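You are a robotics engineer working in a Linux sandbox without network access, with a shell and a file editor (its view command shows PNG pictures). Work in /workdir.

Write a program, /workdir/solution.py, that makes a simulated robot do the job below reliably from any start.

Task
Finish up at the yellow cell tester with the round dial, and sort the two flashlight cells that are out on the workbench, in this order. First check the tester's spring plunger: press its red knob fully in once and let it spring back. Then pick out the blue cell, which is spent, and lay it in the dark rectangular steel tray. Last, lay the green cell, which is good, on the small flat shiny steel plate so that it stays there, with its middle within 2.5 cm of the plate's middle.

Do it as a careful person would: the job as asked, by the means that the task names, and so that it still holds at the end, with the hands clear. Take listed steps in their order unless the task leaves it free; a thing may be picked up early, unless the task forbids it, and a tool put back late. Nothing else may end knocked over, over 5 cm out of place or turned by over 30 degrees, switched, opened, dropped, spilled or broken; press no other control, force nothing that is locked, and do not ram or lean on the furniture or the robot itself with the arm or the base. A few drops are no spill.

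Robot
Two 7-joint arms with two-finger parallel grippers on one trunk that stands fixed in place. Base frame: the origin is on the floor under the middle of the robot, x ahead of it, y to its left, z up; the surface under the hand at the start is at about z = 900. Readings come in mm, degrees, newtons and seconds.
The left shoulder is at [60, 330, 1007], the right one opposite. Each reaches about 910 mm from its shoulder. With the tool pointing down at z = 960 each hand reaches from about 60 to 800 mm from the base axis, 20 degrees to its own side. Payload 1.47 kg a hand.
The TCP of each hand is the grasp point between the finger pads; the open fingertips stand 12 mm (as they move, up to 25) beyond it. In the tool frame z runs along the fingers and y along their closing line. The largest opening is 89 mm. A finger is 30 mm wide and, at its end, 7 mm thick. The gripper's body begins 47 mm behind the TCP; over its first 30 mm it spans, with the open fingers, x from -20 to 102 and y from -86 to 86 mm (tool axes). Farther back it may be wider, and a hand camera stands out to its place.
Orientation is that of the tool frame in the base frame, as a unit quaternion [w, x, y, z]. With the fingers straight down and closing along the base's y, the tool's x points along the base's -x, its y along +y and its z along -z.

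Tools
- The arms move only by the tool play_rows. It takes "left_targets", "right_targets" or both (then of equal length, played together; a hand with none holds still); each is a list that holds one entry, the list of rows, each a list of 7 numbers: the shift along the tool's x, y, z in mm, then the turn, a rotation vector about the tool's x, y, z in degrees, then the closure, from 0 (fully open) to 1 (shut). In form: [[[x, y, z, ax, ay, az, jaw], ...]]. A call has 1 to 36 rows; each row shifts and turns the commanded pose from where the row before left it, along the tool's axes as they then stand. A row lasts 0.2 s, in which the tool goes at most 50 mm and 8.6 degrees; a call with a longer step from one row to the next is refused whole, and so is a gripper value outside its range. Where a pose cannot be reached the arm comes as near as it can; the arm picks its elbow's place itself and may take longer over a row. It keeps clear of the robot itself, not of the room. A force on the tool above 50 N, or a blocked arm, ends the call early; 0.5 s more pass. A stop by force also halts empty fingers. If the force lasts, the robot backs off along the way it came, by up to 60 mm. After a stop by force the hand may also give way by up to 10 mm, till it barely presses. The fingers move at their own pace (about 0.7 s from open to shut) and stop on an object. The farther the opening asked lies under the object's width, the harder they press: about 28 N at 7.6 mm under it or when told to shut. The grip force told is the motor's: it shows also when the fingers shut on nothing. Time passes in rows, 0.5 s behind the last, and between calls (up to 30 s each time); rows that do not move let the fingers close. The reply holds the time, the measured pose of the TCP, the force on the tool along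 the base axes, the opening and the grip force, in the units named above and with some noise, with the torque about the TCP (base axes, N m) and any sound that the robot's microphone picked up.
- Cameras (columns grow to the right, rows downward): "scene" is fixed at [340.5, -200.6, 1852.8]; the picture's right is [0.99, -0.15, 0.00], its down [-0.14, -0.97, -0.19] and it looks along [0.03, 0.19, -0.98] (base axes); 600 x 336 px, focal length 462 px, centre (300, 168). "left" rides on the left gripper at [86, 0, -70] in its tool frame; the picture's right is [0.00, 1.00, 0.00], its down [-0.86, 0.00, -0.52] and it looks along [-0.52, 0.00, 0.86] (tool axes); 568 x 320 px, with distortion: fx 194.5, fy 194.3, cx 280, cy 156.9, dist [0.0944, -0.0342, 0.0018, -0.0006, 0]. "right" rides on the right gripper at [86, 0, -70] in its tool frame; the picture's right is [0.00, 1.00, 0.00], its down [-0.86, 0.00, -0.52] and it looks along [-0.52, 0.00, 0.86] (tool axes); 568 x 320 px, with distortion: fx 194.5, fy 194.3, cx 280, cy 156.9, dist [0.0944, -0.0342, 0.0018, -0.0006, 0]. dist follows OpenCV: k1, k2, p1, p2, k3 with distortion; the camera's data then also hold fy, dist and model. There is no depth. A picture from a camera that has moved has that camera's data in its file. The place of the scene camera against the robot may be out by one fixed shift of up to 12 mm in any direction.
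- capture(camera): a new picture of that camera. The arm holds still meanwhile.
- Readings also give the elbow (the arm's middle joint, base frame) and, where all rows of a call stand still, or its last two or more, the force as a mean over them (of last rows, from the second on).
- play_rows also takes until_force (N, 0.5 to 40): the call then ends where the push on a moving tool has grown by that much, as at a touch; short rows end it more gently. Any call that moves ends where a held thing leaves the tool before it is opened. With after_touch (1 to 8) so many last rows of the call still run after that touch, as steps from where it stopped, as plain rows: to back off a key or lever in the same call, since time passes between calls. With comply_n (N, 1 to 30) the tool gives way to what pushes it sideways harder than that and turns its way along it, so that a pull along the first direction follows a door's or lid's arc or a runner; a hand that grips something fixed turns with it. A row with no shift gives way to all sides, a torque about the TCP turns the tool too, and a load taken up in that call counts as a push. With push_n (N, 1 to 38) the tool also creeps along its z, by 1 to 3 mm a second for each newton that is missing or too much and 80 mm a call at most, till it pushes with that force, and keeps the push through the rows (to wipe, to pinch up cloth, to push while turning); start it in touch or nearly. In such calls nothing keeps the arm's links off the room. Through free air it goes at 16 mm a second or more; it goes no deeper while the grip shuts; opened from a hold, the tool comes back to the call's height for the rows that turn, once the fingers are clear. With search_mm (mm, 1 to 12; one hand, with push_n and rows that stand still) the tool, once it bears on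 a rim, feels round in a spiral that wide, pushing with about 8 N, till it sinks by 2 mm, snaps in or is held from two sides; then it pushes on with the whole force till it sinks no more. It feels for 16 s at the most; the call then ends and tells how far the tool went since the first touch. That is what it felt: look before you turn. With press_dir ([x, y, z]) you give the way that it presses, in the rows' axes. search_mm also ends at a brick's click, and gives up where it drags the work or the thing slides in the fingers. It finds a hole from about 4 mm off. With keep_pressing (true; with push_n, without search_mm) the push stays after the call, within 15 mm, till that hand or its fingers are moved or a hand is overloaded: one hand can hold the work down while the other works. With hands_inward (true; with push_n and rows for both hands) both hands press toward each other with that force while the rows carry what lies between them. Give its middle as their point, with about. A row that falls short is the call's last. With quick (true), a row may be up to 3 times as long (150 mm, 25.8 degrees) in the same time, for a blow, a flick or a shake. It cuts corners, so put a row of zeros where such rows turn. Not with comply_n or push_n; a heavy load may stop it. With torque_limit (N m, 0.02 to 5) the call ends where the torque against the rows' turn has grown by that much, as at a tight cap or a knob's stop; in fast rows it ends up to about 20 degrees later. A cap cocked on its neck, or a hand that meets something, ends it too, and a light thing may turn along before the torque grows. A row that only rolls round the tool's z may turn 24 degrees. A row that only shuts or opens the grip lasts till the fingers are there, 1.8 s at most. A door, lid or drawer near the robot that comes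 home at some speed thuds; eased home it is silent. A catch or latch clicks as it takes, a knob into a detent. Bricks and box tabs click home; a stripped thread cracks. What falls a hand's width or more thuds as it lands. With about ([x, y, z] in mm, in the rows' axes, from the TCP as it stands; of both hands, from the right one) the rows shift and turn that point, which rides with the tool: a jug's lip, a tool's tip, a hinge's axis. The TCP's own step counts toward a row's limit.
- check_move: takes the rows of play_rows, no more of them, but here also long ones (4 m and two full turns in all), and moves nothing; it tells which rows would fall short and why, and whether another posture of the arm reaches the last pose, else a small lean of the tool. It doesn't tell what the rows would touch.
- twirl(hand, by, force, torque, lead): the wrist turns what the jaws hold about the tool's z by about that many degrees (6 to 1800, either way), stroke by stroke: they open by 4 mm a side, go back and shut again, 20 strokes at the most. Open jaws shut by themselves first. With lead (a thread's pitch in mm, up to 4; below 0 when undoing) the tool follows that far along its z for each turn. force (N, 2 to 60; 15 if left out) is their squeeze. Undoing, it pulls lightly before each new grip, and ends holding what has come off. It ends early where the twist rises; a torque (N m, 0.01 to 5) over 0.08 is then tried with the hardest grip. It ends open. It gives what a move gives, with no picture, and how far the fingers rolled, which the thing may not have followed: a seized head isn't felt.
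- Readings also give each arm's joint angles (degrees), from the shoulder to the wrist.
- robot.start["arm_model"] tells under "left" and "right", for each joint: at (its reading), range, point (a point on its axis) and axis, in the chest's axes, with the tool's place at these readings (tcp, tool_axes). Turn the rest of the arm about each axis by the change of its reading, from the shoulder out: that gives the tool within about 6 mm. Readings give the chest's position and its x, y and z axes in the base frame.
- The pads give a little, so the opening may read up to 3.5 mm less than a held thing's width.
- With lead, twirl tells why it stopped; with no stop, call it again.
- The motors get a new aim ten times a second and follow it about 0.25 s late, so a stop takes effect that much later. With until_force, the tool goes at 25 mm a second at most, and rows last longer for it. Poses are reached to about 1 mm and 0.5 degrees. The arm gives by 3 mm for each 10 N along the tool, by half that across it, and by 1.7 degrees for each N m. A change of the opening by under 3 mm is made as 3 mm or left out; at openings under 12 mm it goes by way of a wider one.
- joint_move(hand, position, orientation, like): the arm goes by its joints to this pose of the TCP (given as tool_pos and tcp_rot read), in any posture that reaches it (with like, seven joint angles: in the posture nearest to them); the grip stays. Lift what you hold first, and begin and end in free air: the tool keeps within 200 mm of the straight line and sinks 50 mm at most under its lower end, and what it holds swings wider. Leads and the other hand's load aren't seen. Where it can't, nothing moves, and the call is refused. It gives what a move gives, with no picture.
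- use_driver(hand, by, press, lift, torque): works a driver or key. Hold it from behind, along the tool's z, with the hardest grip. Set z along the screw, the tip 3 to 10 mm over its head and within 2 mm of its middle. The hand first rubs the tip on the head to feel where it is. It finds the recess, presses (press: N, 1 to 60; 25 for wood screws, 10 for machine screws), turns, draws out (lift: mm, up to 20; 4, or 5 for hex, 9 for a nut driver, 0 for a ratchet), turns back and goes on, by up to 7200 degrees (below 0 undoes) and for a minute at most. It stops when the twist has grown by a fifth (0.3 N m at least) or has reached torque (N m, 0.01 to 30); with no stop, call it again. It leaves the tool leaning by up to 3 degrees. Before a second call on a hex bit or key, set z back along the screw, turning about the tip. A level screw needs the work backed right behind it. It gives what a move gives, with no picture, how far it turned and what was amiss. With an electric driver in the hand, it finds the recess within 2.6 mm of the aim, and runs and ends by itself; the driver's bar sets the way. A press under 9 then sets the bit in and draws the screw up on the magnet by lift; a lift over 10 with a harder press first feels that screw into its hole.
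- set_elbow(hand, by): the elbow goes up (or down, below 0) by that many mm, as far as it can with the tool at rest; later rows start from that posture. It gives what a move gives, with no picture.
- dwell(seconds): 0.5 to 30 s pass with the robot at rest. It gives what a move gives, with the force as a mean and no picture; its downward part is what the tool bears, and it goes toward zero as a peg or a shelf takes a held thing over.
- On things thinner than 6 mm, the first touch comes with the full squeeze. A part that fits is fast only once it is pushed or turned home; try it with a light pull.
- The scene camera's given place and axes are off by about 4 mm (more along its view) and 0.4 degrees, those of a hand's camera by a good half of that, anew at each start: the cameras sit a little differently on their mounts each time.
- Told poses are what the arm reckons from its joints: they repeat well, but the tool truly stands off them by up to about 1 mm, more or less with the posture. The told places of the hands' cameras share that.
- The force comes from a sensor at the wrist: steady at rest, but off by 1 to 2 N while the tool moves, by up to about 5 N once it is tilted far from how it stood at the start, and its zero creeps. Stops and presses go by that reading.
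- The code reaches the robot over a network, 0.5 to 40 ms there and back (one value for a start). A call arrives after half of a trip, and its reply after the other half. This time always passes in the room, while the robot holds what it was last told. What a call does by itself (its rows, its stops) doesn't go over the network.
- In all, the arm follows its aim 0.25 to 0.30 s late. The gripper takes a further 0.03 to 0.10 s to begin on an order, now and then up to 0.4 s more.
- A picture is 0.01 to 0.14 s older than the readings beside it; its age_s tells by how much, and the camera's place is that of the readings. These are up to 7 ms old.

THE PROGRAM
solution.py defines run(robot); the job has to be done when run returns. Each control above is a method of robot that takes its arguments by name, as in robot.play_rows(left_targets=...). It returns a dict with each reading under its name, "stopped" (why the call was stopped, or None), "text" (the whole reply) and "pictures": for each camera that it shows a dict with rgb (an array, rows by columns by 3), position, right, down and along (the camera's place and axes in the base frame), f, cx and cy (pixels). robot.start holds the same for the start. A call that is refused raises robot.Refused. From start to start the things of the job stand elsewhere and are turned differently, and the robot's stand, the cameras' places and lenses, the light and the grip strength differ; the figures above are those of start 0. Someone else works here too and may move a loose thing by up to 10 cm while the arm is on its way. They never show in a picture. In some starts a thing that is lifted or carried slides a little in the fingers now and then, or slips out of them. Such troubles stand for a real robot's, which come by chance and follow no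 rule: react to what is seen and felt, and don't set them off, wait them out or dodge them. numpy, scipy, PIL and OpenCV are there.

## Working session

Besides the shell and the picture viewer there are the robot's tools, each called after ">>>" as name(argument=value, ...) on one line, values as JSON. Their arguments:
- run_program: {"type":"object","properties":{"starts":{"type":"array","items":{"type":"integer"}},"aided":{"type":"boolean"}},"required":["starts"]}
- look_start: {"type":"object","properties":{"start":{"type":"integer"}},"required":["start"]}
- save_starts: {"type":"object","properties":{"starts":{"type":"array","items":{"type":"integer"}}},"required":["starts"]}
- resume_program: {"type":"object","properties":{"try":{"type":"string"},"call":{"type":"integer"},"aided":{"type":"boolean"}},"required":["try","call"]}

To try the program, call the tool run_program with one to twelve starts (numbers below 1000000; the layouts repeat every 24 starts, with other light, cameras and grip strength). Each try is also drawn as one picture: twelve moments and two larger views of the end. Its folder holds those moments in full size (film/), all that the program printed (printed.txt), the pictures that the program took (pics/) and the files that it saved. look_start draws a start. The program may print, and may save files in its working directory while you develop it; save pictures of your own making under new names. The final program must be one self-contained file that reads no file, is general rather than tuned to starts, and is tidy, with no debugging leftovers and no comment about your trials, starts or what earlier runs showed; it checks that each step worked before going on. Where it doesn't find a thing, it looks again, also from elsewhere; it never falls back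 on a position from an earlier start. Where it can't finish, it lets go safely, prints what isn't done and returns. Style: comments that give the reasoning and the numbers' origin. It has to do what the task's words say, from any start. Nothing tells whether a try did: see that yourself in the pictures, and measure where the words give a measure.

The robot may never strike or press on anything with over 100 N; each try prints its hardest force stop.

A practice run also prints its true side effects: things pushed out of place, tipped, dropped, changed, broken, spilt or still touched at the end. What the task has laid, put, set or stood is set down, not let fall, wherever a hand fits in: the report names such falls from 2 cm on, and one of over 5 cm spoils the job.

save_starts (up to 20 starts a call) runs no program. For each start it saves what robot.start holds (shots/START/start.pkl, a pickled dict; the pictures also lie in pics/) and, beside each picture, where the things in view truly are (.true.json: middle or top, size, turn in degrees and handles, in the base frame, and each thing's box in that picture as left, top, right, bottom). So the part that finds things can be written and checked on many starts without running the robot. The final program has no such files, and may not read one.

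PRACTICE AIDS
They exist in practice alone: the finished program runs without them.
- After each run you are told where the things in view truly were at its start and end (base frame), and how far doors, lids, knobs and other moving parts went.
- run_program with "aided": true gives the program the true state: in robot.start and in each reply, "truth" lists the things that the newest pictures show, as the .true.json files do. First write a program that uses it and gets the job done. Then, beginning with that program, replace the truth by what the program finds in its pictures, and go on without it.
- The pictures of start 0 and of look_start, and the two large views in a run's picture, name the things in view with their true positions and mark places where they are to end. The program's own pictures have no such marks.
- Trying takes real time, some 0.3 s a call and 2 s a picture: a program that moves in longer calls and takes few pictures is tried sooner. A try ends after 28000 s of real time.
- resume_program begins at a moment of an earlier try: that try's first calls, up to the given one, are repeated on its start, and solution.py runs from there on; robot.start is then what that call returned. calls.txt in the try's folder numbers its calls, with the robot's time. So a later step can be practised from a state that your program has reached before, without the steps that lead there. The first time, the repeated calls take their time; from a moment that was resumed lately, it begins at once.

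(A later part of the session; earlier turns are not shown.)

>>> run_program(starts=[42156,43169,44182,45195,46208,47221,48234,49247,50260,51273,52286,53299])

```text
start 42156: the program ran to its end; ended at 131 s after 81 calls; force stops 0; side effects: none; picture: runs/035_start42156/film.png
truly, at the start (base frame, mm): cell tester plunger middle [730.0, -76.0, 920.0], slid to -0.0 (shut 0.0, open 12.0); loose blue cell middle [722.0, -10.0, 928.0], turned -180.0 degrees; steel parts dish middle [537.0, -50.0, 915.0], turned 76.0 degrees; loose green cell middle [680.0, 177.0, 912.0], turned 90.0 degrees; steel plate middle [417.0, 193.0, 906.0], turned 177.0 degrees; thirteen millimetre wrench middle [430.0, -350.0, 902.0], turned 90.0 degrees; dry wheel bearing middle [550.0, -350.0, 909.0], turned 90.0 degrees
truly, at the end (base frame, mm): cell tester plunger middle [730.0, -76.0, 920.0], slid to -0.0 (shut 0.0, open 12.0); loose blue cell middle [539.0, -54.0, 915.0], turned 178.0 degrees; steel parts dish middle [537.0, -50.0, 915.0], turned 76.0 degrees; loose green cell middle [418.0, 191.0, 924.0], turned 90.0 degrees; steel plate middle [417.0, 193.0, 906.0], turned 177.0 degrees; thirteen millimetre wrench middle [430.0, -350.0, 902.0], turned 90.0 degrees; door remote door button middle [459.0, -543.0, 926.0], slid to -0.0 (shut 0.0, open 5.0); dry wheel bearing middle [550.0, -350.0, 909.0], turned 90.0 degrees; door remote middle [470.0, -540.0, 910.0], turned 105.0 degrees; work light switch middle [571.0, 479.0, 933.0], turned to -24.0 degrees (shut -24.0, open 24.0); work light middle [530.0, 550.0, 933.0], turned -180.0 degrees; flat light pack middle [530.0, 676.0, 933.0], turned -180.0 degrees
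truly, parts that move: cell tester plunger slides from 0 (shut) to 12 (open) mm: -0 at the start, -0 to 12 on the way, -0 at the end; work light switch turns from -24 (shut) to 24 (open) degrees: -24 at the start, -24 to -24 on the way, -24 at the end; bench cabinet right first drawer slides from 0 (shut) to 294 (open) mm: 0 at the start, 0 to 0 on the way, 0 at the end; idler arm bushing slides from 0 (shut) to 12 (open) mm: 0 at the start, 0 to 0 on the way, 0 at the end; bearing packer ram slides from 0 (shut) to 42 (open) mm: -0 at the start, -0 to -0 on the way, -0 at the end; bench cabinet right second drawer slides from 0 (shut) to 294 (open) mm: 0 at the start, 0 to 0 on the way, 0 at the end; door remote door button slides from 0 (shut) to 5 (open) mm: -0 at the start, -0 to -0 on the way, -0 at the end; bench cabinet middle first drawer slides from 0 (shut) to 294 (open) mm: 0 at the start, 0 to 0 on the way, 0 at the end
Trouble: the blue cell slipped out of the fingers.
Done.

start 43169: the program ran to its end; ended at 210 s after 113 calls; force stops 0; side effects: none; picture: runs/035_start43169/film.png
truly, at the start (base frame, mm): cell tester plunger middle [630.0, -127.0, 920.0], slid to -0.0 (shut 0.0, open 12.0); loose blue cell middle [622.0, -60.0, 928.0], turned -180.0 degrees; steel parts dish middle [383.0, -141.0, 915.0], turned -160.0 degrees; loose green cell middle [581.0, 49.0, 912.0], turned 90.0 degrees; steel plate middle [450.0, 174.0, 906.0], turned 48.0 degrees; thirteen millimetre wrench middle [330.0, -400.0, 902.0], turned 90.0 degrees; dry wheel bearing middle [450.0, -400.0, 909.0], turned 90.0 degrees; work light switch middle [471.0, 429.0, 933.0], turned to -24.0 degrees (shut -24.0, open 24.0); work light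 middle [430.0, 500.0, 933.0], turned -180.0 degrees; bench cabinet right first drawer middle [443.0, -240.0, 743.0], slid to 0.0 (shut 0.0, open 294.0); hub lug nut middle [750.0, 108.0, 917.0], turned 90.0 degrees
truly, at the end (base frame, mm): cell tester plunger middle [630.0, -127.0, 920.0], slid to -0.0 (shut 0.0, open 12.0); loose blue cell middle [384.0, -140.0, 915.0], turned -172.0 degrees; steel parts dish middle [384.0, -141.0, 915.0], turned -160.0 degrees; loose green cell middle [449.0, 174.0, 924.0], turned 90.0 degrees; steel plate middle [450.0, 174.0, 906.0], turned 48.0 degrees; thirteen millimetre wrench middle [330.0, -400.0, 902.0], turned 90.0 degrees; work light switch middle [471.0, 429.0, 933.0], turned to -24.0 degrees (shut -24.0, open 24.0); dry wheel bearing middle [450.0, -400.0, 909.0], turned 90.0 degrees; work light middle [430.0, 500.0, 933.0], turned -180.0 degrees; door remote door button middle [359.0, -593.0, 926.0], slid to -0.0 (shut 0.0, open 5.0); door remote middle [370.0, -590.0, 910.0], turned 105.0 degrees; flat light pack middle [430.0, 626.0, 933.0], turned -180.0 degrees; idler arm bushing middle [690.0, -400.0, 928.0], slid to 0.0 (shut 0.0, open 12.0)
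truly, parts that move: cell tester plunger slides from 0 (shut) to 12 (open) mm: -0 at the start, -0 to 12 on the way, -0 at the end; work light switch turns from -24 (shut) to 24 (open) degrees: -24 at the start, -24 to -24 on the way, -24 at the end; bench cabinet right first drawer slides from 0 (shut) to 294 (open) mm: 0 at the start, 0 to 0 on the way, 0 at the end; idler arm bushing slides from 0 (shut) to 12 (open) mm: 0 at the start, 0 to 0 on the way, 0 at the end; bearing packer ram slides from 0 (shut) to 42 (open) mm: -0 at the start, -0 to -0 on the way, -0 at the end; door remote door button slides from 0 (shut) to 5 (open) mm: -0 at the start, -0 to -0 on the way, -0 at the end; heat gun trigger slides from 0 (shut) to 9 (open) mm: -0 at the start, -0 to -0 on the way, -0 at the end
Trouble: the blue cell slipped out of the fingers.
Trouble: the blue cell slipped out of the fingers.
Trouble: the blue cell is not between the fingers.
Done.

start 44182: the program ran to its end; ended at 119 s after 68 calls; force stops 0; side effects: none; picture: runs/035_start44182/film.png
truly, at the start (base frame, mm): cell tester plunger middle [580.0, -177.0, 920.0], slid to -0.0 (shut 0.0, open 12.0); loose blue cell middle [572.0, -110.0, 928.0], turned -180.0 degrees; steel parts dish middle [357.0, -248.0, 915.0], turned -82.0 degrees; loose green cell middle [501.0, 42.0, 912.0], turned 90.0 degrees; steel plate middle [388.0, -100.0, 906.0], turned 171.0 degrees; dry wheel bearing middle [400.0, -450.0, 909.0], turned 90.0 degrees; thirteen millimetre wrench middle [280.0, -451.0, 902.0], turned 90.0 degrees; idler arm bushing middle [640.0, -450.0, 928.0], slid to 0.0 (shut 0.0, open 12.0); door remote door button middle [308.0, -643.0, 926.0], slid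 to -0.0 (shut 0.0, open 5.0); door remote middle [320.0, -640.0, 910.0], turned 105.0 degrees; idler arm middle [654.0, -489.0, 915.0], turned -70.0 degrees; work light switch middle [421.0, 379.0, 933.0], turned to -24.0 degrees (shut -24.0, open 24.0); blue shop rag middle [615.0, -619.0, 912.0], its own corners [[668.0, -681.0, 903.0], [673.0, -672.0, 909.0], [689.0, -662.0, 910.0], [667.0, -680.0, 919.0]], 29% lying open; bench cabinet right first drawer middle [392.0, -291.0, 743.0], slid to 0.0 (shut 0.0, open 294.0)
truly, at the end (base frame, mm): cell tester plunger middle [580.0, -177.0, 920.0], slid to -0.0 (shut 0.0, open 12.0); loose blue cell middle [354.0, -249.0, 915.0], turned 166.0 degrees; steel parts dish middle [357.0, -248.0, 915.0], turned -82.0 degrees; loose green cell middle [385.0, -102.0, 924.0], turned 90.0 degrees; steel plate middle [388.0, -100.0, 906.0], turned 171.0 degrees; work light switch middle [421.0, 379.0, 933.0], turned to -24.0 degrees (shut -24.0, open 24.0); work light middle [380.0, 450.0, 933.0], turned -180.0 degrees; dry wheel bearing middle [400.0, -450.0, 909.0], turned 90.0 degrees; thirteen millimetre wrench middle [280.0, -451.0, 902.0], turned 90.0 degrees; flat light pack middle [380.0, 575.0, 933.0], turned -180.0 degrees; door remote door button middle [308.0, -643.0, 926.0], slid to -0.0 (shut 0.0, open 5.0); door remote middle [320.0, -640.0, 910.0], turned 105.0 degrees; idler arm bushing middle [640.0, -450.0, 928.0], slid to 0.0 (shut 0.0, open 12.0); medium cross head screwdriver middle [520.0, 666.0, 913.0], turned 86.0 degrees; idler arm middle [654.0, -489.0, 915.0], turned -70.0 degrees; bench cabinet middle first drawer middle [392.0, 340.0, 743.0], slid to 0.0 (shut 0.0, open 294.0)
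truly, parts that move: cell tester plunger slides from 0 (shut) to 12 (open) mm: -0 at the start, -0 to 12 on the way, -0 at the end; idler arm bushing slides from 0 (shut) to 12 (open) mm: 0 at the start, 0 to 0 on the way, 0 at the end; door remote door button slides from 0 (shut) to 5 (open) mm: -0 at the start, -0 to -0 on the way, -0 at the end; work light switch turns from -24 (shut) to 24 (open) degrees: -24 at the start, -24 to -24 on the way, -24 at the end; bench cabinet right first drawer slides from 0 (shut) to 294 (open) mm: 0 at the start, 0 to 0 on the way, 0 at the end; bearing packer ram slides from 0 (shut) to 42 (open) mm: -0 at the start, -0 to -0 on the way, -0 at the end; bench cabinet middle first drawer slides from 0 (shut) to 294 (open) mm: 0 at the start, 0 to 0 on the way, 0 at the end; bench cabinet right second drawer slides from 0 (shut) to 294 (open) mm: 0 at the start, 0 to 0 on the way, 0 at the end
Done.

start 45195: the program ran to its end; ended at 156 s after 82 calls; force stops 0; side effects: none; picture: runs/035_start45195/film.png
truly, at the start (base frame, mm): cell tester plunger middle [580.0, -177.0, 920.0], slid to -0.0 (shut 0.0, open 12.0); loose blue cell middle [572.0, -110.0, 928.0], turned -180.0 degrees; steel parts dish middle [325.0, -170.0, 915.0], turned 123.0 degrees; loose green cell middle [481.0, 19.0, 912.0], turned 90.0 degrees; steel plate middle [313.0, 28.0, 906.0], turned 171.0 degrees; thirteen millimetre wrench middle [280.0, -451.0, 902.0], turned 90.0 degrees; dry wheel bearing middle [400.0, -450.0, 909.0], turned 90.0 degrees; work light switch middle [421.0, 379.0, 933.0], turned to -24.0 degrees (shut -24.0, open 24.0); hub lug nut middle [734.0, 30.0, 917.0], turned 90.0 degrees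; work light middle [380.0, 450.0, 933.0], turned -180.0 degrees
truly, at the end (base frame, mm): cell tester plunger middle [580.0, -177.0, 920.0], slid to -0.0 (shut 0.0, open 12.0); loose blue cell middle [323.0, -172.0, 915.0], turned -179.0 degrees; steel parts dish middle [325.0, -170.0, 915.0], turned 123.0 degrees; loose green cell middle [310.0, 29.0, 924.0], turned 95.0 degrees; steel plate middle [313.0, 28.0, 906.0], turned 170.0 degrees; work light switch middle [421.0, 379.0, 933.0], turned to -24.0 degrees (shut -24.0, open 24.0); work light middle [380.0, 450.0, 933.0], turned -180.0 degrees; dry wheel bearing middle [400.0, -450.0, 909.0], turned 90.0 degrees; thirteen millimetre wrench middle [280.0, -451.0, 902.0], turned 90.0 degrees; flat light pack middle [380.0, 575.0, 933.0], turned -180.0 degrees; door remote door button middle [308.0, -643.0, 926.0], slid to -0.0 (shut 0.0, open 5.0); door remote middle [320.0, -640.0, 910.0], turned 105.0 degrees; idler arm bushing middle [640.0, -450.0, 928.0], slid to 0.0 (shut 0.0, open 12.0); medium cross head screwdriver middle [520.0, 666.0, 913.0], turned 86.0 degrees; idler arm middle [654.0, -489.0, 915.0], turned -70.0 degrees
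truly, parts that move: cell tester plunger slides from 0 (shut) to 12 (open) mm: -0 at the start, -0 to 12 on the way, -0 at the end; work light switch turns from -24 (shut) to 24 (open) degrees: -24 at the start, -24 to -24 on the way, -24 at the end; bench cabinet middle first drawer slides from 0 (shut) to 294 (open) mm: 0 at the start, 0 to 0 on the way, 0 at the end; bearing packer ram slides from 0 (shut) to 42 (open) mm: -0 at the start, -0 to -0 on the way, -0 at the end; idler arm bushing slides from 0 (shut) to 12 (open) mm: 0 at the start, 0 to 0 on the way, 0 at the end; bench cabinet right first drawer slides from 0 (shut) to 294 (open) mm: 0 at the start, 0 to 0 on the way, 0 at the end; bench cabinet right second drawer slides from 0 (shut) to 294 (open) mm: 0 at the start, 0 to 0 on the way, 0 at the end; door remote door button slides from 0 (shut) to 5 (open) mm: -0 at the start, -0 to -0 on the way, -0 at the end
Trouble: the green cell is not between the fingers.
Done.

start 46208: the program ran to its end; ended at 118 s after 71 calls; force stops 0; side effects: none; picture: runs/035_start46208/film.png
truly, at the start (base frame, mm): cell tester plunger middle [630.0, -77.0, 920.0], slid to -0.0 (shut 0.0, open 12.0); loose blue cell middle [622.0, -10.0, 928.0], turned -180.0 degrees; steel parts dish middle [483.0, -127.0, 915.0], turned 101.0 degrees; loose green cell middle [597.0, 168.0, 912.0], turned 90.0 degrees; steel plate middle [456.0, 268.0, 906.0], turned -106.0 degrees; thirteen millimetre wrench middle [330.0, -350.0, 902.0], turned 90.0 degrees; dry wheel bearing middle [450.0, -350.0, 909.0], turned 90.0 degrees; work light switch middle [471.0, 479.0, 933.0], turned to -24.0 degrees (shut -24.0, open 24.0); hub lug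 nut middle [694.0, 130.0, 917.0], turned 90.0 degrees; bench cabinet right first drawer middle [443.0, -190.0, 743.0], slid to 0.0 (shut 0.0, open 294.0); work light middle [430.0, 550.0, 933.0], turned -180.0 degrees
truly, at the end (base frame, mm): cell tester plunger middle [630.0, -77.0, 920.0], slid to -0.0 (shut 0.0, open 12.0); loose blue cell middle [449.0, -65.0, 915.0], turned -179.0 degrees; steel parts dish middle [451.0, -66.0, 915.0], turned 101.0 degrees; loose green cell middle [456.0, 268.0, 924.0], turned 105.0 degrees; steel plate middle [456.0, 268.0, 906.0], turned -106.0 degrees; thirteen millimetre wrench middle [330.0, -350.0, 902.0], turned 90.0 degrees; dry wheel bearing middle [450.0, -350.0, 909.0], turned 90.0 degrees; work light switch middle [471.0, 479.0, 933.0], turned to -24.0 degrees (shut -24.0, open 24.0); door remote door button middle [359.0, -543.0, 926.0], slid to -0.0 (shut 0.0, open 5.0); work light middle [430.0, 550.0, 933.0], turned -180.0 degrees; door remote middle [370.0, -540.0, 910.0], turned 105.0 degrees; flat light pack middle [430.0, 676.0, 933.0], turned -180.0 degrees; idler arm bushing middle [690.0, -350.0, 928.0], slid to 0.0 (shut 0.0, open 12.0)
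truly, parts that move: cell tester plunger slides from 0 (shut) to 12 (open) mm: -0 at the start, -0 to 12 on the way, -0 at the end; work light switch turns from -24 (shut) to 24 (open) degrees: -24 at the start, -24 to -24 on the way, -24 at the end; bench cabinet right first drawer slides from 0 (shut) to 294 (open) mm: 0 at the start, 0 to 0 on the way, 0 at the end; bearing packer ram slides from 0 (shut) to 42 (open) mm: -0 at the start, -0 to -0 on the way, -0 at the end; idler arm bushing slides from 0 (shut) to 12 (open) mm: 0 at the start, 0 to 0 on the way, 0 at the end; bench cabinet right second drawer slides from 0 (shut) to 294 (open) mm: 0 at the start, 0 to 0 on the way, 0 at the end; door remote door button slides from 0 (shut) to 5 (open) mm: -0 at the start, -0 to -0 on the way, -0 at the end; bench cabinet middle first drawer slides from 0 (shut) to 294 (open) mm: 0 at the start, 0 to 0 on the way, 0 at the end
Done.

start 47221: the program ran to its end; ended at 114 s after 68 calls; force stops 0; side effects: none; picture: runs/035_start47221/film.png
truly, at the start (base frame, mm): cell tester plunger middle [630.0, -77.0, 920.0], slid to -0.0 (shut 0.0, open 12.0); loose blue cell middle [622.0, -10.0, 928.0], turned -180.0 degrees; steel parts dish middle [357.0, -136.0, 915.0], turned 78.0 degrees; loose green cell middle [490.0, 93.0, 912.0], turned 90.0 degrees; steel plate middle [330.0, 134.0, 906.0], turned 3.0 degrees; thirteen millimetre wrench middle [330.0, -350.0, 902.0], turned 90.0 degrees; dry wheel bearing middle [450.0, -350.0, 909.0], turned 90.0 degrees; work light switch middle [471.0, 479.0, 933.0], turned to -24.0 degrees (shut -24.0, open 24.0); hub lug nut middle [693.0, 130.0, 917.0], turned 90.0 degrees
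truly, at the end (base frame, mm): cell tester plunger middle [630.0, -77.0, 920.0], slid to -0.0 (shut 0.0, open 12.0); loose blue cell middle [355.0, -139.0, 915.0], turned 180.0 degrees; steel parts dish middle [357.0, -136.0, 915.0], turned 78.0 degrees; loose green cell middle [331.0, 137.0, 924.0], turned 90.0 degrees; steel plate middle [330.0, 134.0, 906.0], turned 3.0 degrees; thirteen millimetre wrench middle [330.0, -350.0, 902.0], turned 90.0 degrees; dry wheel bearing middle [450.0, -350.0, 909.0], turned 90.0 degrees; work light switch middle [471.0, 479.0, 933.0], turned to -24.0 degrees (shut -24.0, open 24.0); door remote door button middle [359.0, -543.0, 926.0], slid to -0.0 (shut 0.0, open 5.0); work light middle [430.0, 550.0, 933.0], turned -180.0 degrees; door remote middle [370.0, -540.0, 910.0], turned 105.0 degrees; idler arm bushing middle [690.0, -350.0, 928.0], slid to 0.0 (shut 0.0, open 12.0)
truly, parts that move: cell tester plunger slides from 0 (shut) to 12 (open) mm: -0 at the start, -0 to 12 on the way, -0 at the end; work light switch turns from -24 (shut) to 24 (open) degrees: -24 at the start, -24 to -24 on the way, -24 at the end; idler arm bushing slides from 0 (shut) to 12 (open) mm: 0 at the start, 0 to 0 on the way, 0 at the end; bearing packer ram slides from 0 (shut) to 42 (open) mm: -0 at the start, -0 to -0 on the way, -0 at the end; bench cabinet right first drawer slides from 0 (shut) to 294 (open) mm: 0 at the start, 0 to 0 on the way, 0 at the end; door remote door button slides from 0 (shut) to 5 (open) mm: -0 at the start, -0 to -0 on the way, -0 at the end; bench cabinet right second drawer slides from 0 (shut) to 294 (open) mm: 0 at the start, 0 to 0 on the way, 0 at the end; bench cabinet middle first drawer slides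 from 0 (shut) to 294 (open) mm: 0 at the start, 0 to 0 on the way, 0 at the end
Done.

start 48234: the program ran to its end; ended at 112 s after 67 calls; force stops 0; side effects: none; picture: runs/035_start48234/film.png
truly, at the start (base frame, mm): cell tester plunger middle [580.0, -77.0, 920.0], slid to -0.0 (shut 0.0, open 12.0); loose blue cell middle [572.0, -10.0, 928.0], turned -180.0 degrees; steel parts dish middle [356.0, -142.0, 915.0], turned -101.0 degrees; loose green cell middle [461.0, 117.0, 912.0], turned 90.0 degrees; steel plate middle [361.0, 81.0, 906.0], turned -84.0 degrees; dry wheel bearing middle [400.0, -350.0, 909.0], turned 90.0 degrees; thirteen millimetre wrench middle [280.0, -350.0, 902.0], turned 90.0 degrees; idler arm bushing middle [640.0, -350.0, 928.0], slid to 0.0 (shut 0.0, open 12.0); door remote door button middle [309.0, -543.0, 926.0], slid to -0.0 (shut 0.0, open 5.0); hub lug nut middle [700.0, 61.0, 917.0], turned 90.0 degrees; door remote middle [320.0, -540.0, 910.0], turned 105.0 degrees
truly, at the end (base frame, mm): cell tester plunger middle [580.0, -77.0, 920.0], slid to -0.0 (shut 0.0, open 12.0); loose blue cell middle [354.0, -141.0, 915.0], turned -179.0 degrees; steel parts dish middle [356.0, -142.0, 915.0], turned -101.0 degrees; loose green cell middle [361.0, 81.0, 924.0], turned 90.0 degrees; steel plate middle [361.0, 81.0, 906.0], turned -84.0 degrees; dry wheel bearing middle [400.0, -350.0, 909.0], turned 90.0 degrees; thirteen millimetre wrench middle [280.0, -350.0, 902.0], turned 90.0 degrees; work light switch middle [421.0, 479.0, 933.0], turned to -24.0 degrees (shut -24.0, open 24.0); work light middle [380.0, 550.0, 933.0], turned -180.0 degrees; door remote door button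 middle [309.0, -543.0, 926.0], slid to -0.0 (shut 0.0, open 5.0); door remote middle [320.0, -540.0, 910.0], turned 105.0 degrees; idler arm bushing middle [640.0, -350.0, 928.0], slid to 0.0 (shut 0.0, open 12.0); flat light pack middle [380.0, 676.0, 933.0], turned -180.0 degrees; idler arm middle [655.0, -389.0, 915.0], turned -70.0 degrees; blue shop rag middle [615.0, -518.0, 912.0], its own corners [[668.0, -581.0, 903.0], [673.0, -571.0, 909.0], [689.0, -561.0, 910.0], [668.0, -580.0, 919.0]], 29% lying open
truly, parts that move: cell tester plunger slides from 0 (shut) to 12 (open) mm: -0 at the start, -0 to 12 on the way, -0 at the end; idler arm bushing slides from 0 (shut) to 12 (open) mm: 0 at the start, 0 to 0 on the way, 0 at the end; door remote door button slides from 0 (shut) to 5 (open) mm: -0 at the start, -0 to -0 on the way, -0 at the end; work light switch turns from -24 (shut) to 24 (open) degrees: -24 at the start, -24 to -24 on the way, -24 at the end; bearing packer ram slides from 0 (shut) to 42 (open) mm: -0 at the start, -0 to -0 on the way, -0 at the end
Done.

start 49247: the program ran to its end; ended at 117 s after 67 calls; force stops 0; side effects: none; picture: runs/035_start49247/film.png
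truly, at the start (base frame, mm): cell tester plunger middle [630.0, -77.0, 920.0], slid to -0.0 (shut 0.0, open 12.0); loose blue cell middle [622.0, -10.0, 928.0], turned -180.0 degrees; steel parts dish middle [380.0, -89.0, 915.0], turned 7.0 degrees; loose green cell middle [470.0, 178.0, 912.0], turned 90.0 degrees; steel plate middle [566.0, 272.0, 906.0], turned 54.0 degrees; thirteen millimetre wrench middle [330.0, -350.0, 902.0], turned 90.0 degrees; dry wheel bearing middle [450.0, -350.0, 909.0], turned 90.0 degrees
truly, at the end (base frame, mm): cell tester plunger middle [630.0, -77.0, 920.0], slid to -0.0 (shut 0.0, open 12.0); loose blue cell middle [378.0, -84.0, 915.0], turned -180.0 degrees; steel parts dish middle [380.0, -89.0, 915.0], turned 7.0 degrees; loose green cell middle [567.0, 273.0, 924.0], turned 105.0 degrees; steel plate middle [566.0, 272.0, 906.0], turned 54.0 degrees; thirteen millimetre wrench middle [330.0, -350.0, 902.0], turned 90.0 degrees; dry wheel bearing middle [450.0, -350.0, 909.0], turned 90.0 degrees; work light switch middle [471.0, 479.0, 933.0], turned to -24.0 degrees (shut -24.0, open 24.0); door remote door button middle [359.0, -543.0, 926.0], slid to -0.0 (shut 0.0, open 5.0); work light middle [430.0, 550.0, 933.0], turned -180.0 degrees; door remote middle [370.0, -540.0, 910.0], turned 105.0 degrees; flat light pack middle [430.0, 676.0, 933.0], turned -180.0 degrees; idler arm bushing middle [690.0, -350.0, 928.0], slid to 0.0 (shut 0.0, open 12.0)
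truly, parts that move: cell tester plunger slides from 0 (shut) to 12 (open) mm: -0 at the start, -0 to 12 on the way, -0 at the end; work light switch turns from -24 (shut) to 24 (open) degrees: -24 at the start, -24 to -24 on the way, -24 at the end; bearing packer ram slides from 0 (shut) to 42 (open) mm: -0 at the start, -0 to -0 on the way, -0 at the end; idler arm bushing slides from 0 (shut) to 12 (open) mm: 0 at the start, 0 to 0 on the way, 0 at the end; bench cabinet right first drawer slides from 0 (shut) to 294 (open) mm: 0 at the start, 0 to 0 on the way, 0 at the end; door remote door button slides from 0 (shut) to 5 (open) mm: -0 at the start, -0 to -0 on the way, -0 at the end; heat gun trigger slides from 0 (shut) to 9 (open) mm: -0 at the start, -0 to -0 on the way, -0 at the end
Done.

start 50260: the program ran to its end; ended at 111 s after 67 calls; force stops 0; side effects: none; picture: runs/035_start50260/film.png
truly, at the start (base frame, mm): cell tester plunger middle [630.0, -127.0, 920.0], slid to -0.0 (shut 0.0, open 12.0); loose blue cell middle [622.0, -60.0, 928.0], turned -180.0 degrees; steel parts dish middle [427.0, -164.0, 915.0], turned 97.0 degrees; loose green cell middle [498.0, -17.0, 912.0], turned 90.0 degrees; steel plate middle [493.0, 212.0, 906.0], turned 49.0 degrees; thirteen millimetre wrench middle [330.0, -400.0, 902.0], turned 90.0 degrees; dry wheel bearing middle [450.0, -400.0, 909.0], turned 90.0 degrees; bench cabinet right first drawer middle [443.0, -240.0, 743.0], slid to 0.0 (shut 0.0, open 294.0); door remote door button middle [359.0, -593.0, 926.0], slid to -0.0 (shut 0.0, open 5.0); door remote middle [370.0, -590.0, 910.0], turned 105.0 degrees
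truly, at the end (base frame, mm): cell tester plunger middle [630.0, -127.0, 920.0], slid to -0.0 (shut 0.0, open 12.0); loose blue cell middle [428.0, -162.0, 915.0], turned -180.0 degrees; steel parts dish middle [427.0, -164.0, 915.0], turned 97.0 degrees; loose green cell middle [493.0, 210.0, 924.0], turned 105.0 degrees; steel plate middle [493.0, 212.0, 906.0], turned 49.0 degrees; thirteen millimetre wrench middle [330.0, -400.0, 902.0], turned 90.0 degrees; work light switch middle [471.0, 429.0, 933.0], turned to -24.0 degrees (shut -24.0, open 24.0); work light middle [430.0, 500.0, 933.0], turned -180.0 degrees; dry wheel bearing middle [450.0, -400.0, 909.0], turned 90.0 degrees; door remote door button middle [359.0, -593.0, 926.0], slid to -0.0 (shut 0.0, open 5.0); door remote middle [370.0, -590.0, 910.0], turned 105.0 degrees; flat light pack middle [430.0, 626.0, 933.0], turned -180.0 degrees; idler arm bushing middle [690.0, -400.0, 928.0], slid to 0.0 (shut 0.0, open 12.0)
truly, parts that move: cell tester plunger slides from 0 (shut) to 12 (open) mm: -0 at the start, -0 to 12 on the way, -0 at the end; bench cabinet right first drawer slides from 0 (shut) to 294 (open) mm: 0 at the start, 0 to 0 on the way, 0 at the end; door remote door button slides from 0 (shut) to 5 (open) mm: -0 at the start, -0 to -0 on the way, -0 at the end; work light switch turns from -24 (shut) to 24 (open) degrees: -24 at the start, -24 to -24 on the way, -24 at the end; idler arm bushing slides from 0 (shut) to 12 (open) mm: 0 at the start, 0 to 0 on the way, 0 at the end; bearing packer ram slides from 0 (shut) to 42 (open) mm: -0 at the start, -0 to -0 on the way, -0 at the end; heat gun trigger slides from 0 (shut) to 9 (open) mm: -0 at the start, -0 to -0 on the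 way, -0 at the end
Done.

start 51273: the program ran to its end; ended at 124 s after 74 calls; force stops 0; side effects: none; picture: runs/035_start51273/film.png
truly, at the start (base frame, mm): cell tester plunger middle [580.0, -27.0, 920.0], slid to -0.0 (shut 0.0, open 12.0); loose blue cell middle [572.0, 40.0, 928.0], turned -180.0 degrees; steel parts dish middle [443.0, -85.0, 915.0], turned -105.0 degrees; loose green cell middle [524.0, 105.0, 912.0], turned 90.0 degrees; steel plate middle [334.0, 101.0, 906.0], turned 138.0 degrees; dry wheel bearing middle [400.0, -300.0, 909.0], turned 90.0 degrees; thirteen millimetre wrench middle [280.0, -300.0, 902.0], turned 90.0 degrees; door remote door button middle [309.0, -493.0, 926.0], slid to -0.0 (shut 0.0, open 5.0); idler arm bushing middle [640.0, -300.0, 928.0], slid to 0.0 (shut 0.0, open 12.0); hub lug nut middle [700.0, 109.0, 917.0], turned 90.0 degrees; door remote middle [320.0, -490.0, 910.0], turned 105.0 degrees; idler arm middle [654.0, -339.0, 915.0], turned -70.0 degrees
truly, at the end (base frame, mm): cell tester plunger middle [580.0, -27.0, 920.0], slid to -0.0 (shut 0.0, open 12.0); loose blue cell middle [346.0, -105.0, 915.0], turned -180.0 degrees; steel parts dish middle [349.0, -102.0, 915.0], turned -105.0 degrees; loose green cell middle [333.0, 100.0, 924.0], turned 89.0 degrees; steel plate middle [334.0, 101.0, 906.0], turned 138.0 degrees; dry wheel bearing middle [400.0, -300.0, 909.0], turned 90.0 degrees; door remote door button middle [309.0, -493.0, 926.0], slid to -0.0 (shut 0.0, open 5.0); thirteen millimetre wrench middle [280.0, -300.0, 902.0], turned 90.0 degrees; door remote middle [320.0, -490.0, 910.0], turned 105.0 degrees; work light middle [380.0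, 600.0, 933.0], turned -180.0 degrees; idler arm bushing middle [640.0, -300.0, 928.0], slid to 0.0 (shut 0.0, open 12.0); blue shop rag middle [615.0, -468.0, 912.0], its own corners [[668.0, -531.0, 903.0], [673.0, -521.0, 909.0], [689.0, -511.0, 910.0], [668.0, -530.0, 919.0]], 29% lying open; idler arm middle [654.0, -339.0, 915.0], turned -70.0 degrees; flat light pack middle [380.0, 726.0, 933.0], turned -180.0 degrees
truly, parts that move: cell tester plunger slides from 0 (shut) to 12 (open) mm: -0 at the start, -0 to 12 on the way, -0 at the end; door remote door button slides from 0 (shut) to 5 (open) mm: -0 at the start, -0 to -0 on the way, -0 at the end; idler arm bushing slides from 0 (shut) to 12 (open) mm: 0 at the start, 0 to 0 on the way, 0 at the end; work light switch turns from -24 (shut) to 24 (open) degrees: -24 at the start, -24 to -24 on the way, -24 at the end; bearing packer ram slides from 0 (shut) to 42 (open) mm: -0 at the start, -0 to -0 on the way, -0 at the end; bench cabinet right first drawer slides from 0 (shut) to 294 (open) mm: 0 at the start, 0 to 0 on the way, 0 at the end; bench cabinet right second drawer slides from 0 (shut) to 294 (open) mm: 0 at the start, 0 to 0 on the way, 0 at the end
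Done.

start 52286: the program ran to its end; ended at 146 s after 87 calls; force stops 0; side effects: none; picture: runs/035_start52286/film.png
truly, at the start (base frame, mm): cell tester plunger middle [580.0, -177.0, 920.0], slid to -0.0 (shut 0.0, open 12.0); loose blue cell middle [572.0, -110.0, 928.0], turned -180.0 degrees; steel parts dish middle [462.0, -278.0, 915.0], turned -1.0 degrees; loose green cell middle [514.0, 77.0, 912.0], turned 90.0 degrees; steel plate middle [334.0, -58.0, 906.0], turned 20.0 degrees; thirteen millimetre wrench middle [280.0, -451.0, 902.0], turned 90.0 degrees; dry wheel bearing middle [400.0, -450.0, 909.0], turned 90.0 degrees; work light switch middle [421.0, 379.0, 933.0], turned to -24.0 degrees (shut -24.0, open 24.0); hub lug nut middle [700.0, -9.0, 917.0], turned 90.0 degrees; bench cabinet right first drawer middle [392.0, -291.0, 743.0], slid to 0.0 (shut 0.0, open 294.0)
truly, at the end (base frame, mm): cell tester plunger middle [580.0, -177.0, 920.0], slid to -0.0 (shut 0.0, open 12.0); loose blue cell middle [463.0, -278.0, 915.0], turned 166.0 degrees; steel parts dish middle [462.0, -278.0, 915.0], turned -1.0 degrees; loose green cell middle [334.0, -57.0, 924.0], turned 90.0 degrees; steel plate middle [334.0, -58.0, 906.0], turned 20.0 degrees; dry wheel bearing middle [400.0, -450.0, 909.0], turned 90.0 degrees; thirteen millimetre wrench middle [280.0, -451.0, 902.0], turned 90.0 degrees; door remote door button middle [308.0, -643.0, 926.0], slid to -0.0 (shut 0.0, open 5.0); door remote middle [320.0, -640.0, 910.0], turned 105.0 degrees; idler arm bushing middle [640.0, -450.0, 928.0], slid to 0.0 (shut 0.0, open 12.0); idler arm middle [654.0, -489.0, 915.0], turned -70.0 degrees
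truly, parts that move: cell tester plunger slides from 0 (shut) to 12 (open) mm: -0 at the start, -0 to 12 on the way, -0 at the end; work light switch turns from -24 (shut) to 24 (open) degrees: -24 at the start, -24 to -24 on the way, -24 at the end; bench cabinet right first drawer slides from 0 (shut) to 294 (open) mm: 0 at the start, 0 to 0 on the way, 0 at the end; bench cabinet middle first drawer slides from 0 (shut) to 294 (open) mm: 0 at the start, 0 to 0 on the way, 0 at the end; bearing packer ram slides from 0 (shut) to 42 (open) mm: -0 at the start, -0 to -0 on the way, -0 at the end; idler arm bushing slides from 0 (shut) to 12 (open) mm: 0 at the start, 0 to 0 on the way, 0 at the end; door remote door button slides from 0 (shut) to 5 (open) mm: -0 at the start, -0 to -0 on the way, -0 at the end; heat gun trigger slides from 0 (shut) to 9 (open) mm: -0 at the start, -0 to -0 on the way, -0 at the end
Trouble: the green cell slipped out of the fingers.
Trouble: the left hand did not get where it was sent.
Done.

start 53299: the program ran to its end; ended at 121 s after 71 calls; force stops 0; side effects: none; picture: runs/035_start53299/film.png
truly, at the start (base frame, mm): cell tester plunger middle [580.0, -127.0, 920.0], slid to -0.0 (shut 0.0, open 12.0); loose blue cell middle [572.0, -60.0, 928.0], turned -180.0 degrees; steel parts dish middle [455.0, -209.0, 915.0], turned -47.0 degrees; loose green cell middle [446.0, 115.0, 912.0], turned 90.0 degrees; steel plate middle [404.0, 6.0, 906.0], turned 130.0 degrees; thirteen millimetre wrench middle [280.0, -400.0, 902.0], turned 90.0 degrees; dry wheel bearing middle [400.0, -400.0, 909.0], turned 90.0 degrees; work light switch middle [421.0, 429.0, 933.0], turned to -24.0 degrees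 (shut -24.0, open 24.0); hub lug nut middle [700.0, 26.0, 917.0], turned 90.0 degrees; idler arm bushing middle [640.0, -400.0, 928.0], slid to 0.0 (shut 0.0, open 12.0); door remote door button middle [309.0, -593.0, 926.0], slid to -0.0 (shut 0.0, open 5.0); door remote middle [320.0, -590.0, 910.0], turned 105.0 degrees; work light middle [380.0, 500.0, 933.0], turned -180.0 degrees
truly, at the end (base frame, mm): cell tester plunger middle [580.0, -127.0, 920.0], slid to -0.0 (shut 0.0, open 12.0); loose blue cell middle [452.0, -207.0, 915.0], turned 180.0 degrees; steel parts dish middle [455.0, -209.0, 915.0], turned -47.0 degrees; loose green cell middle [405.0, 7.0, 924.0], turned 90.0 degrees; steel plate middle [404.0, 6.0, 906.0], turned 130.0 degrees; work light switch middle [421.0, 429.0, 933.0], turned to -24.0 degrees (shut -24.0, open 24.0); dry wheel bearing middle [400.0, -400.0, 909.0], turned 90.0 degrees; thirteen millimetre wrench middle [280.0, -400.0, 902.0], turned 90.0 degrees; work light middle [380.0, 500.0, 933.0], turned -180.0 degrees; door remote door button middle [309.0, -593.0, 926.0], slid to -0.0 (shut 0.0, open 5.0); door remote middle [320.0, -590.0, 910.0], turned 105.0 degrees; flat light pack middle [380.0, 626.0, 933.0], turned -180.0 degrees; idler arm bushing middle [640.0, -400.0, 928.0], slid to 0.0 (shut 0.0, open 12.0); idler arm middle [655.0, -439.0, 915.0], turned -70.0 degrees; blue shop rag middle [615.0, -568.0, 912.0], its own corners [[668.0, -631.0, 903.0], [673.0, -621.0, 909.0], [689.0, -611.0, 910.0], [668.0, -630.0, 919.0]], 29% lying open
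truly, parts that move: cell tester plunger slides from 0 (shut) to 12 (open) mm: -0 at the start, -0 to 12 on the way, -0 at the end; work light switch turns from -24 (shut) to 24 (open) degrees: -24 at the start, -24 to -24 on the way, -24 at the end; idler arm bushing slides from 0 (shut) to 12 (open) mm: 0 at the start, 0 to 0 on the way, 0 at the end; door remote door button slides from 0 (shut) to 5 (open) mm: -0 at the start, -0 to -0 on the way, -0 at the end; bearing packer ram slides from 0 (shut) to 42 (open) mm: -0 at the start, -0 to -0 on the way, -0 at the end
Done.
```

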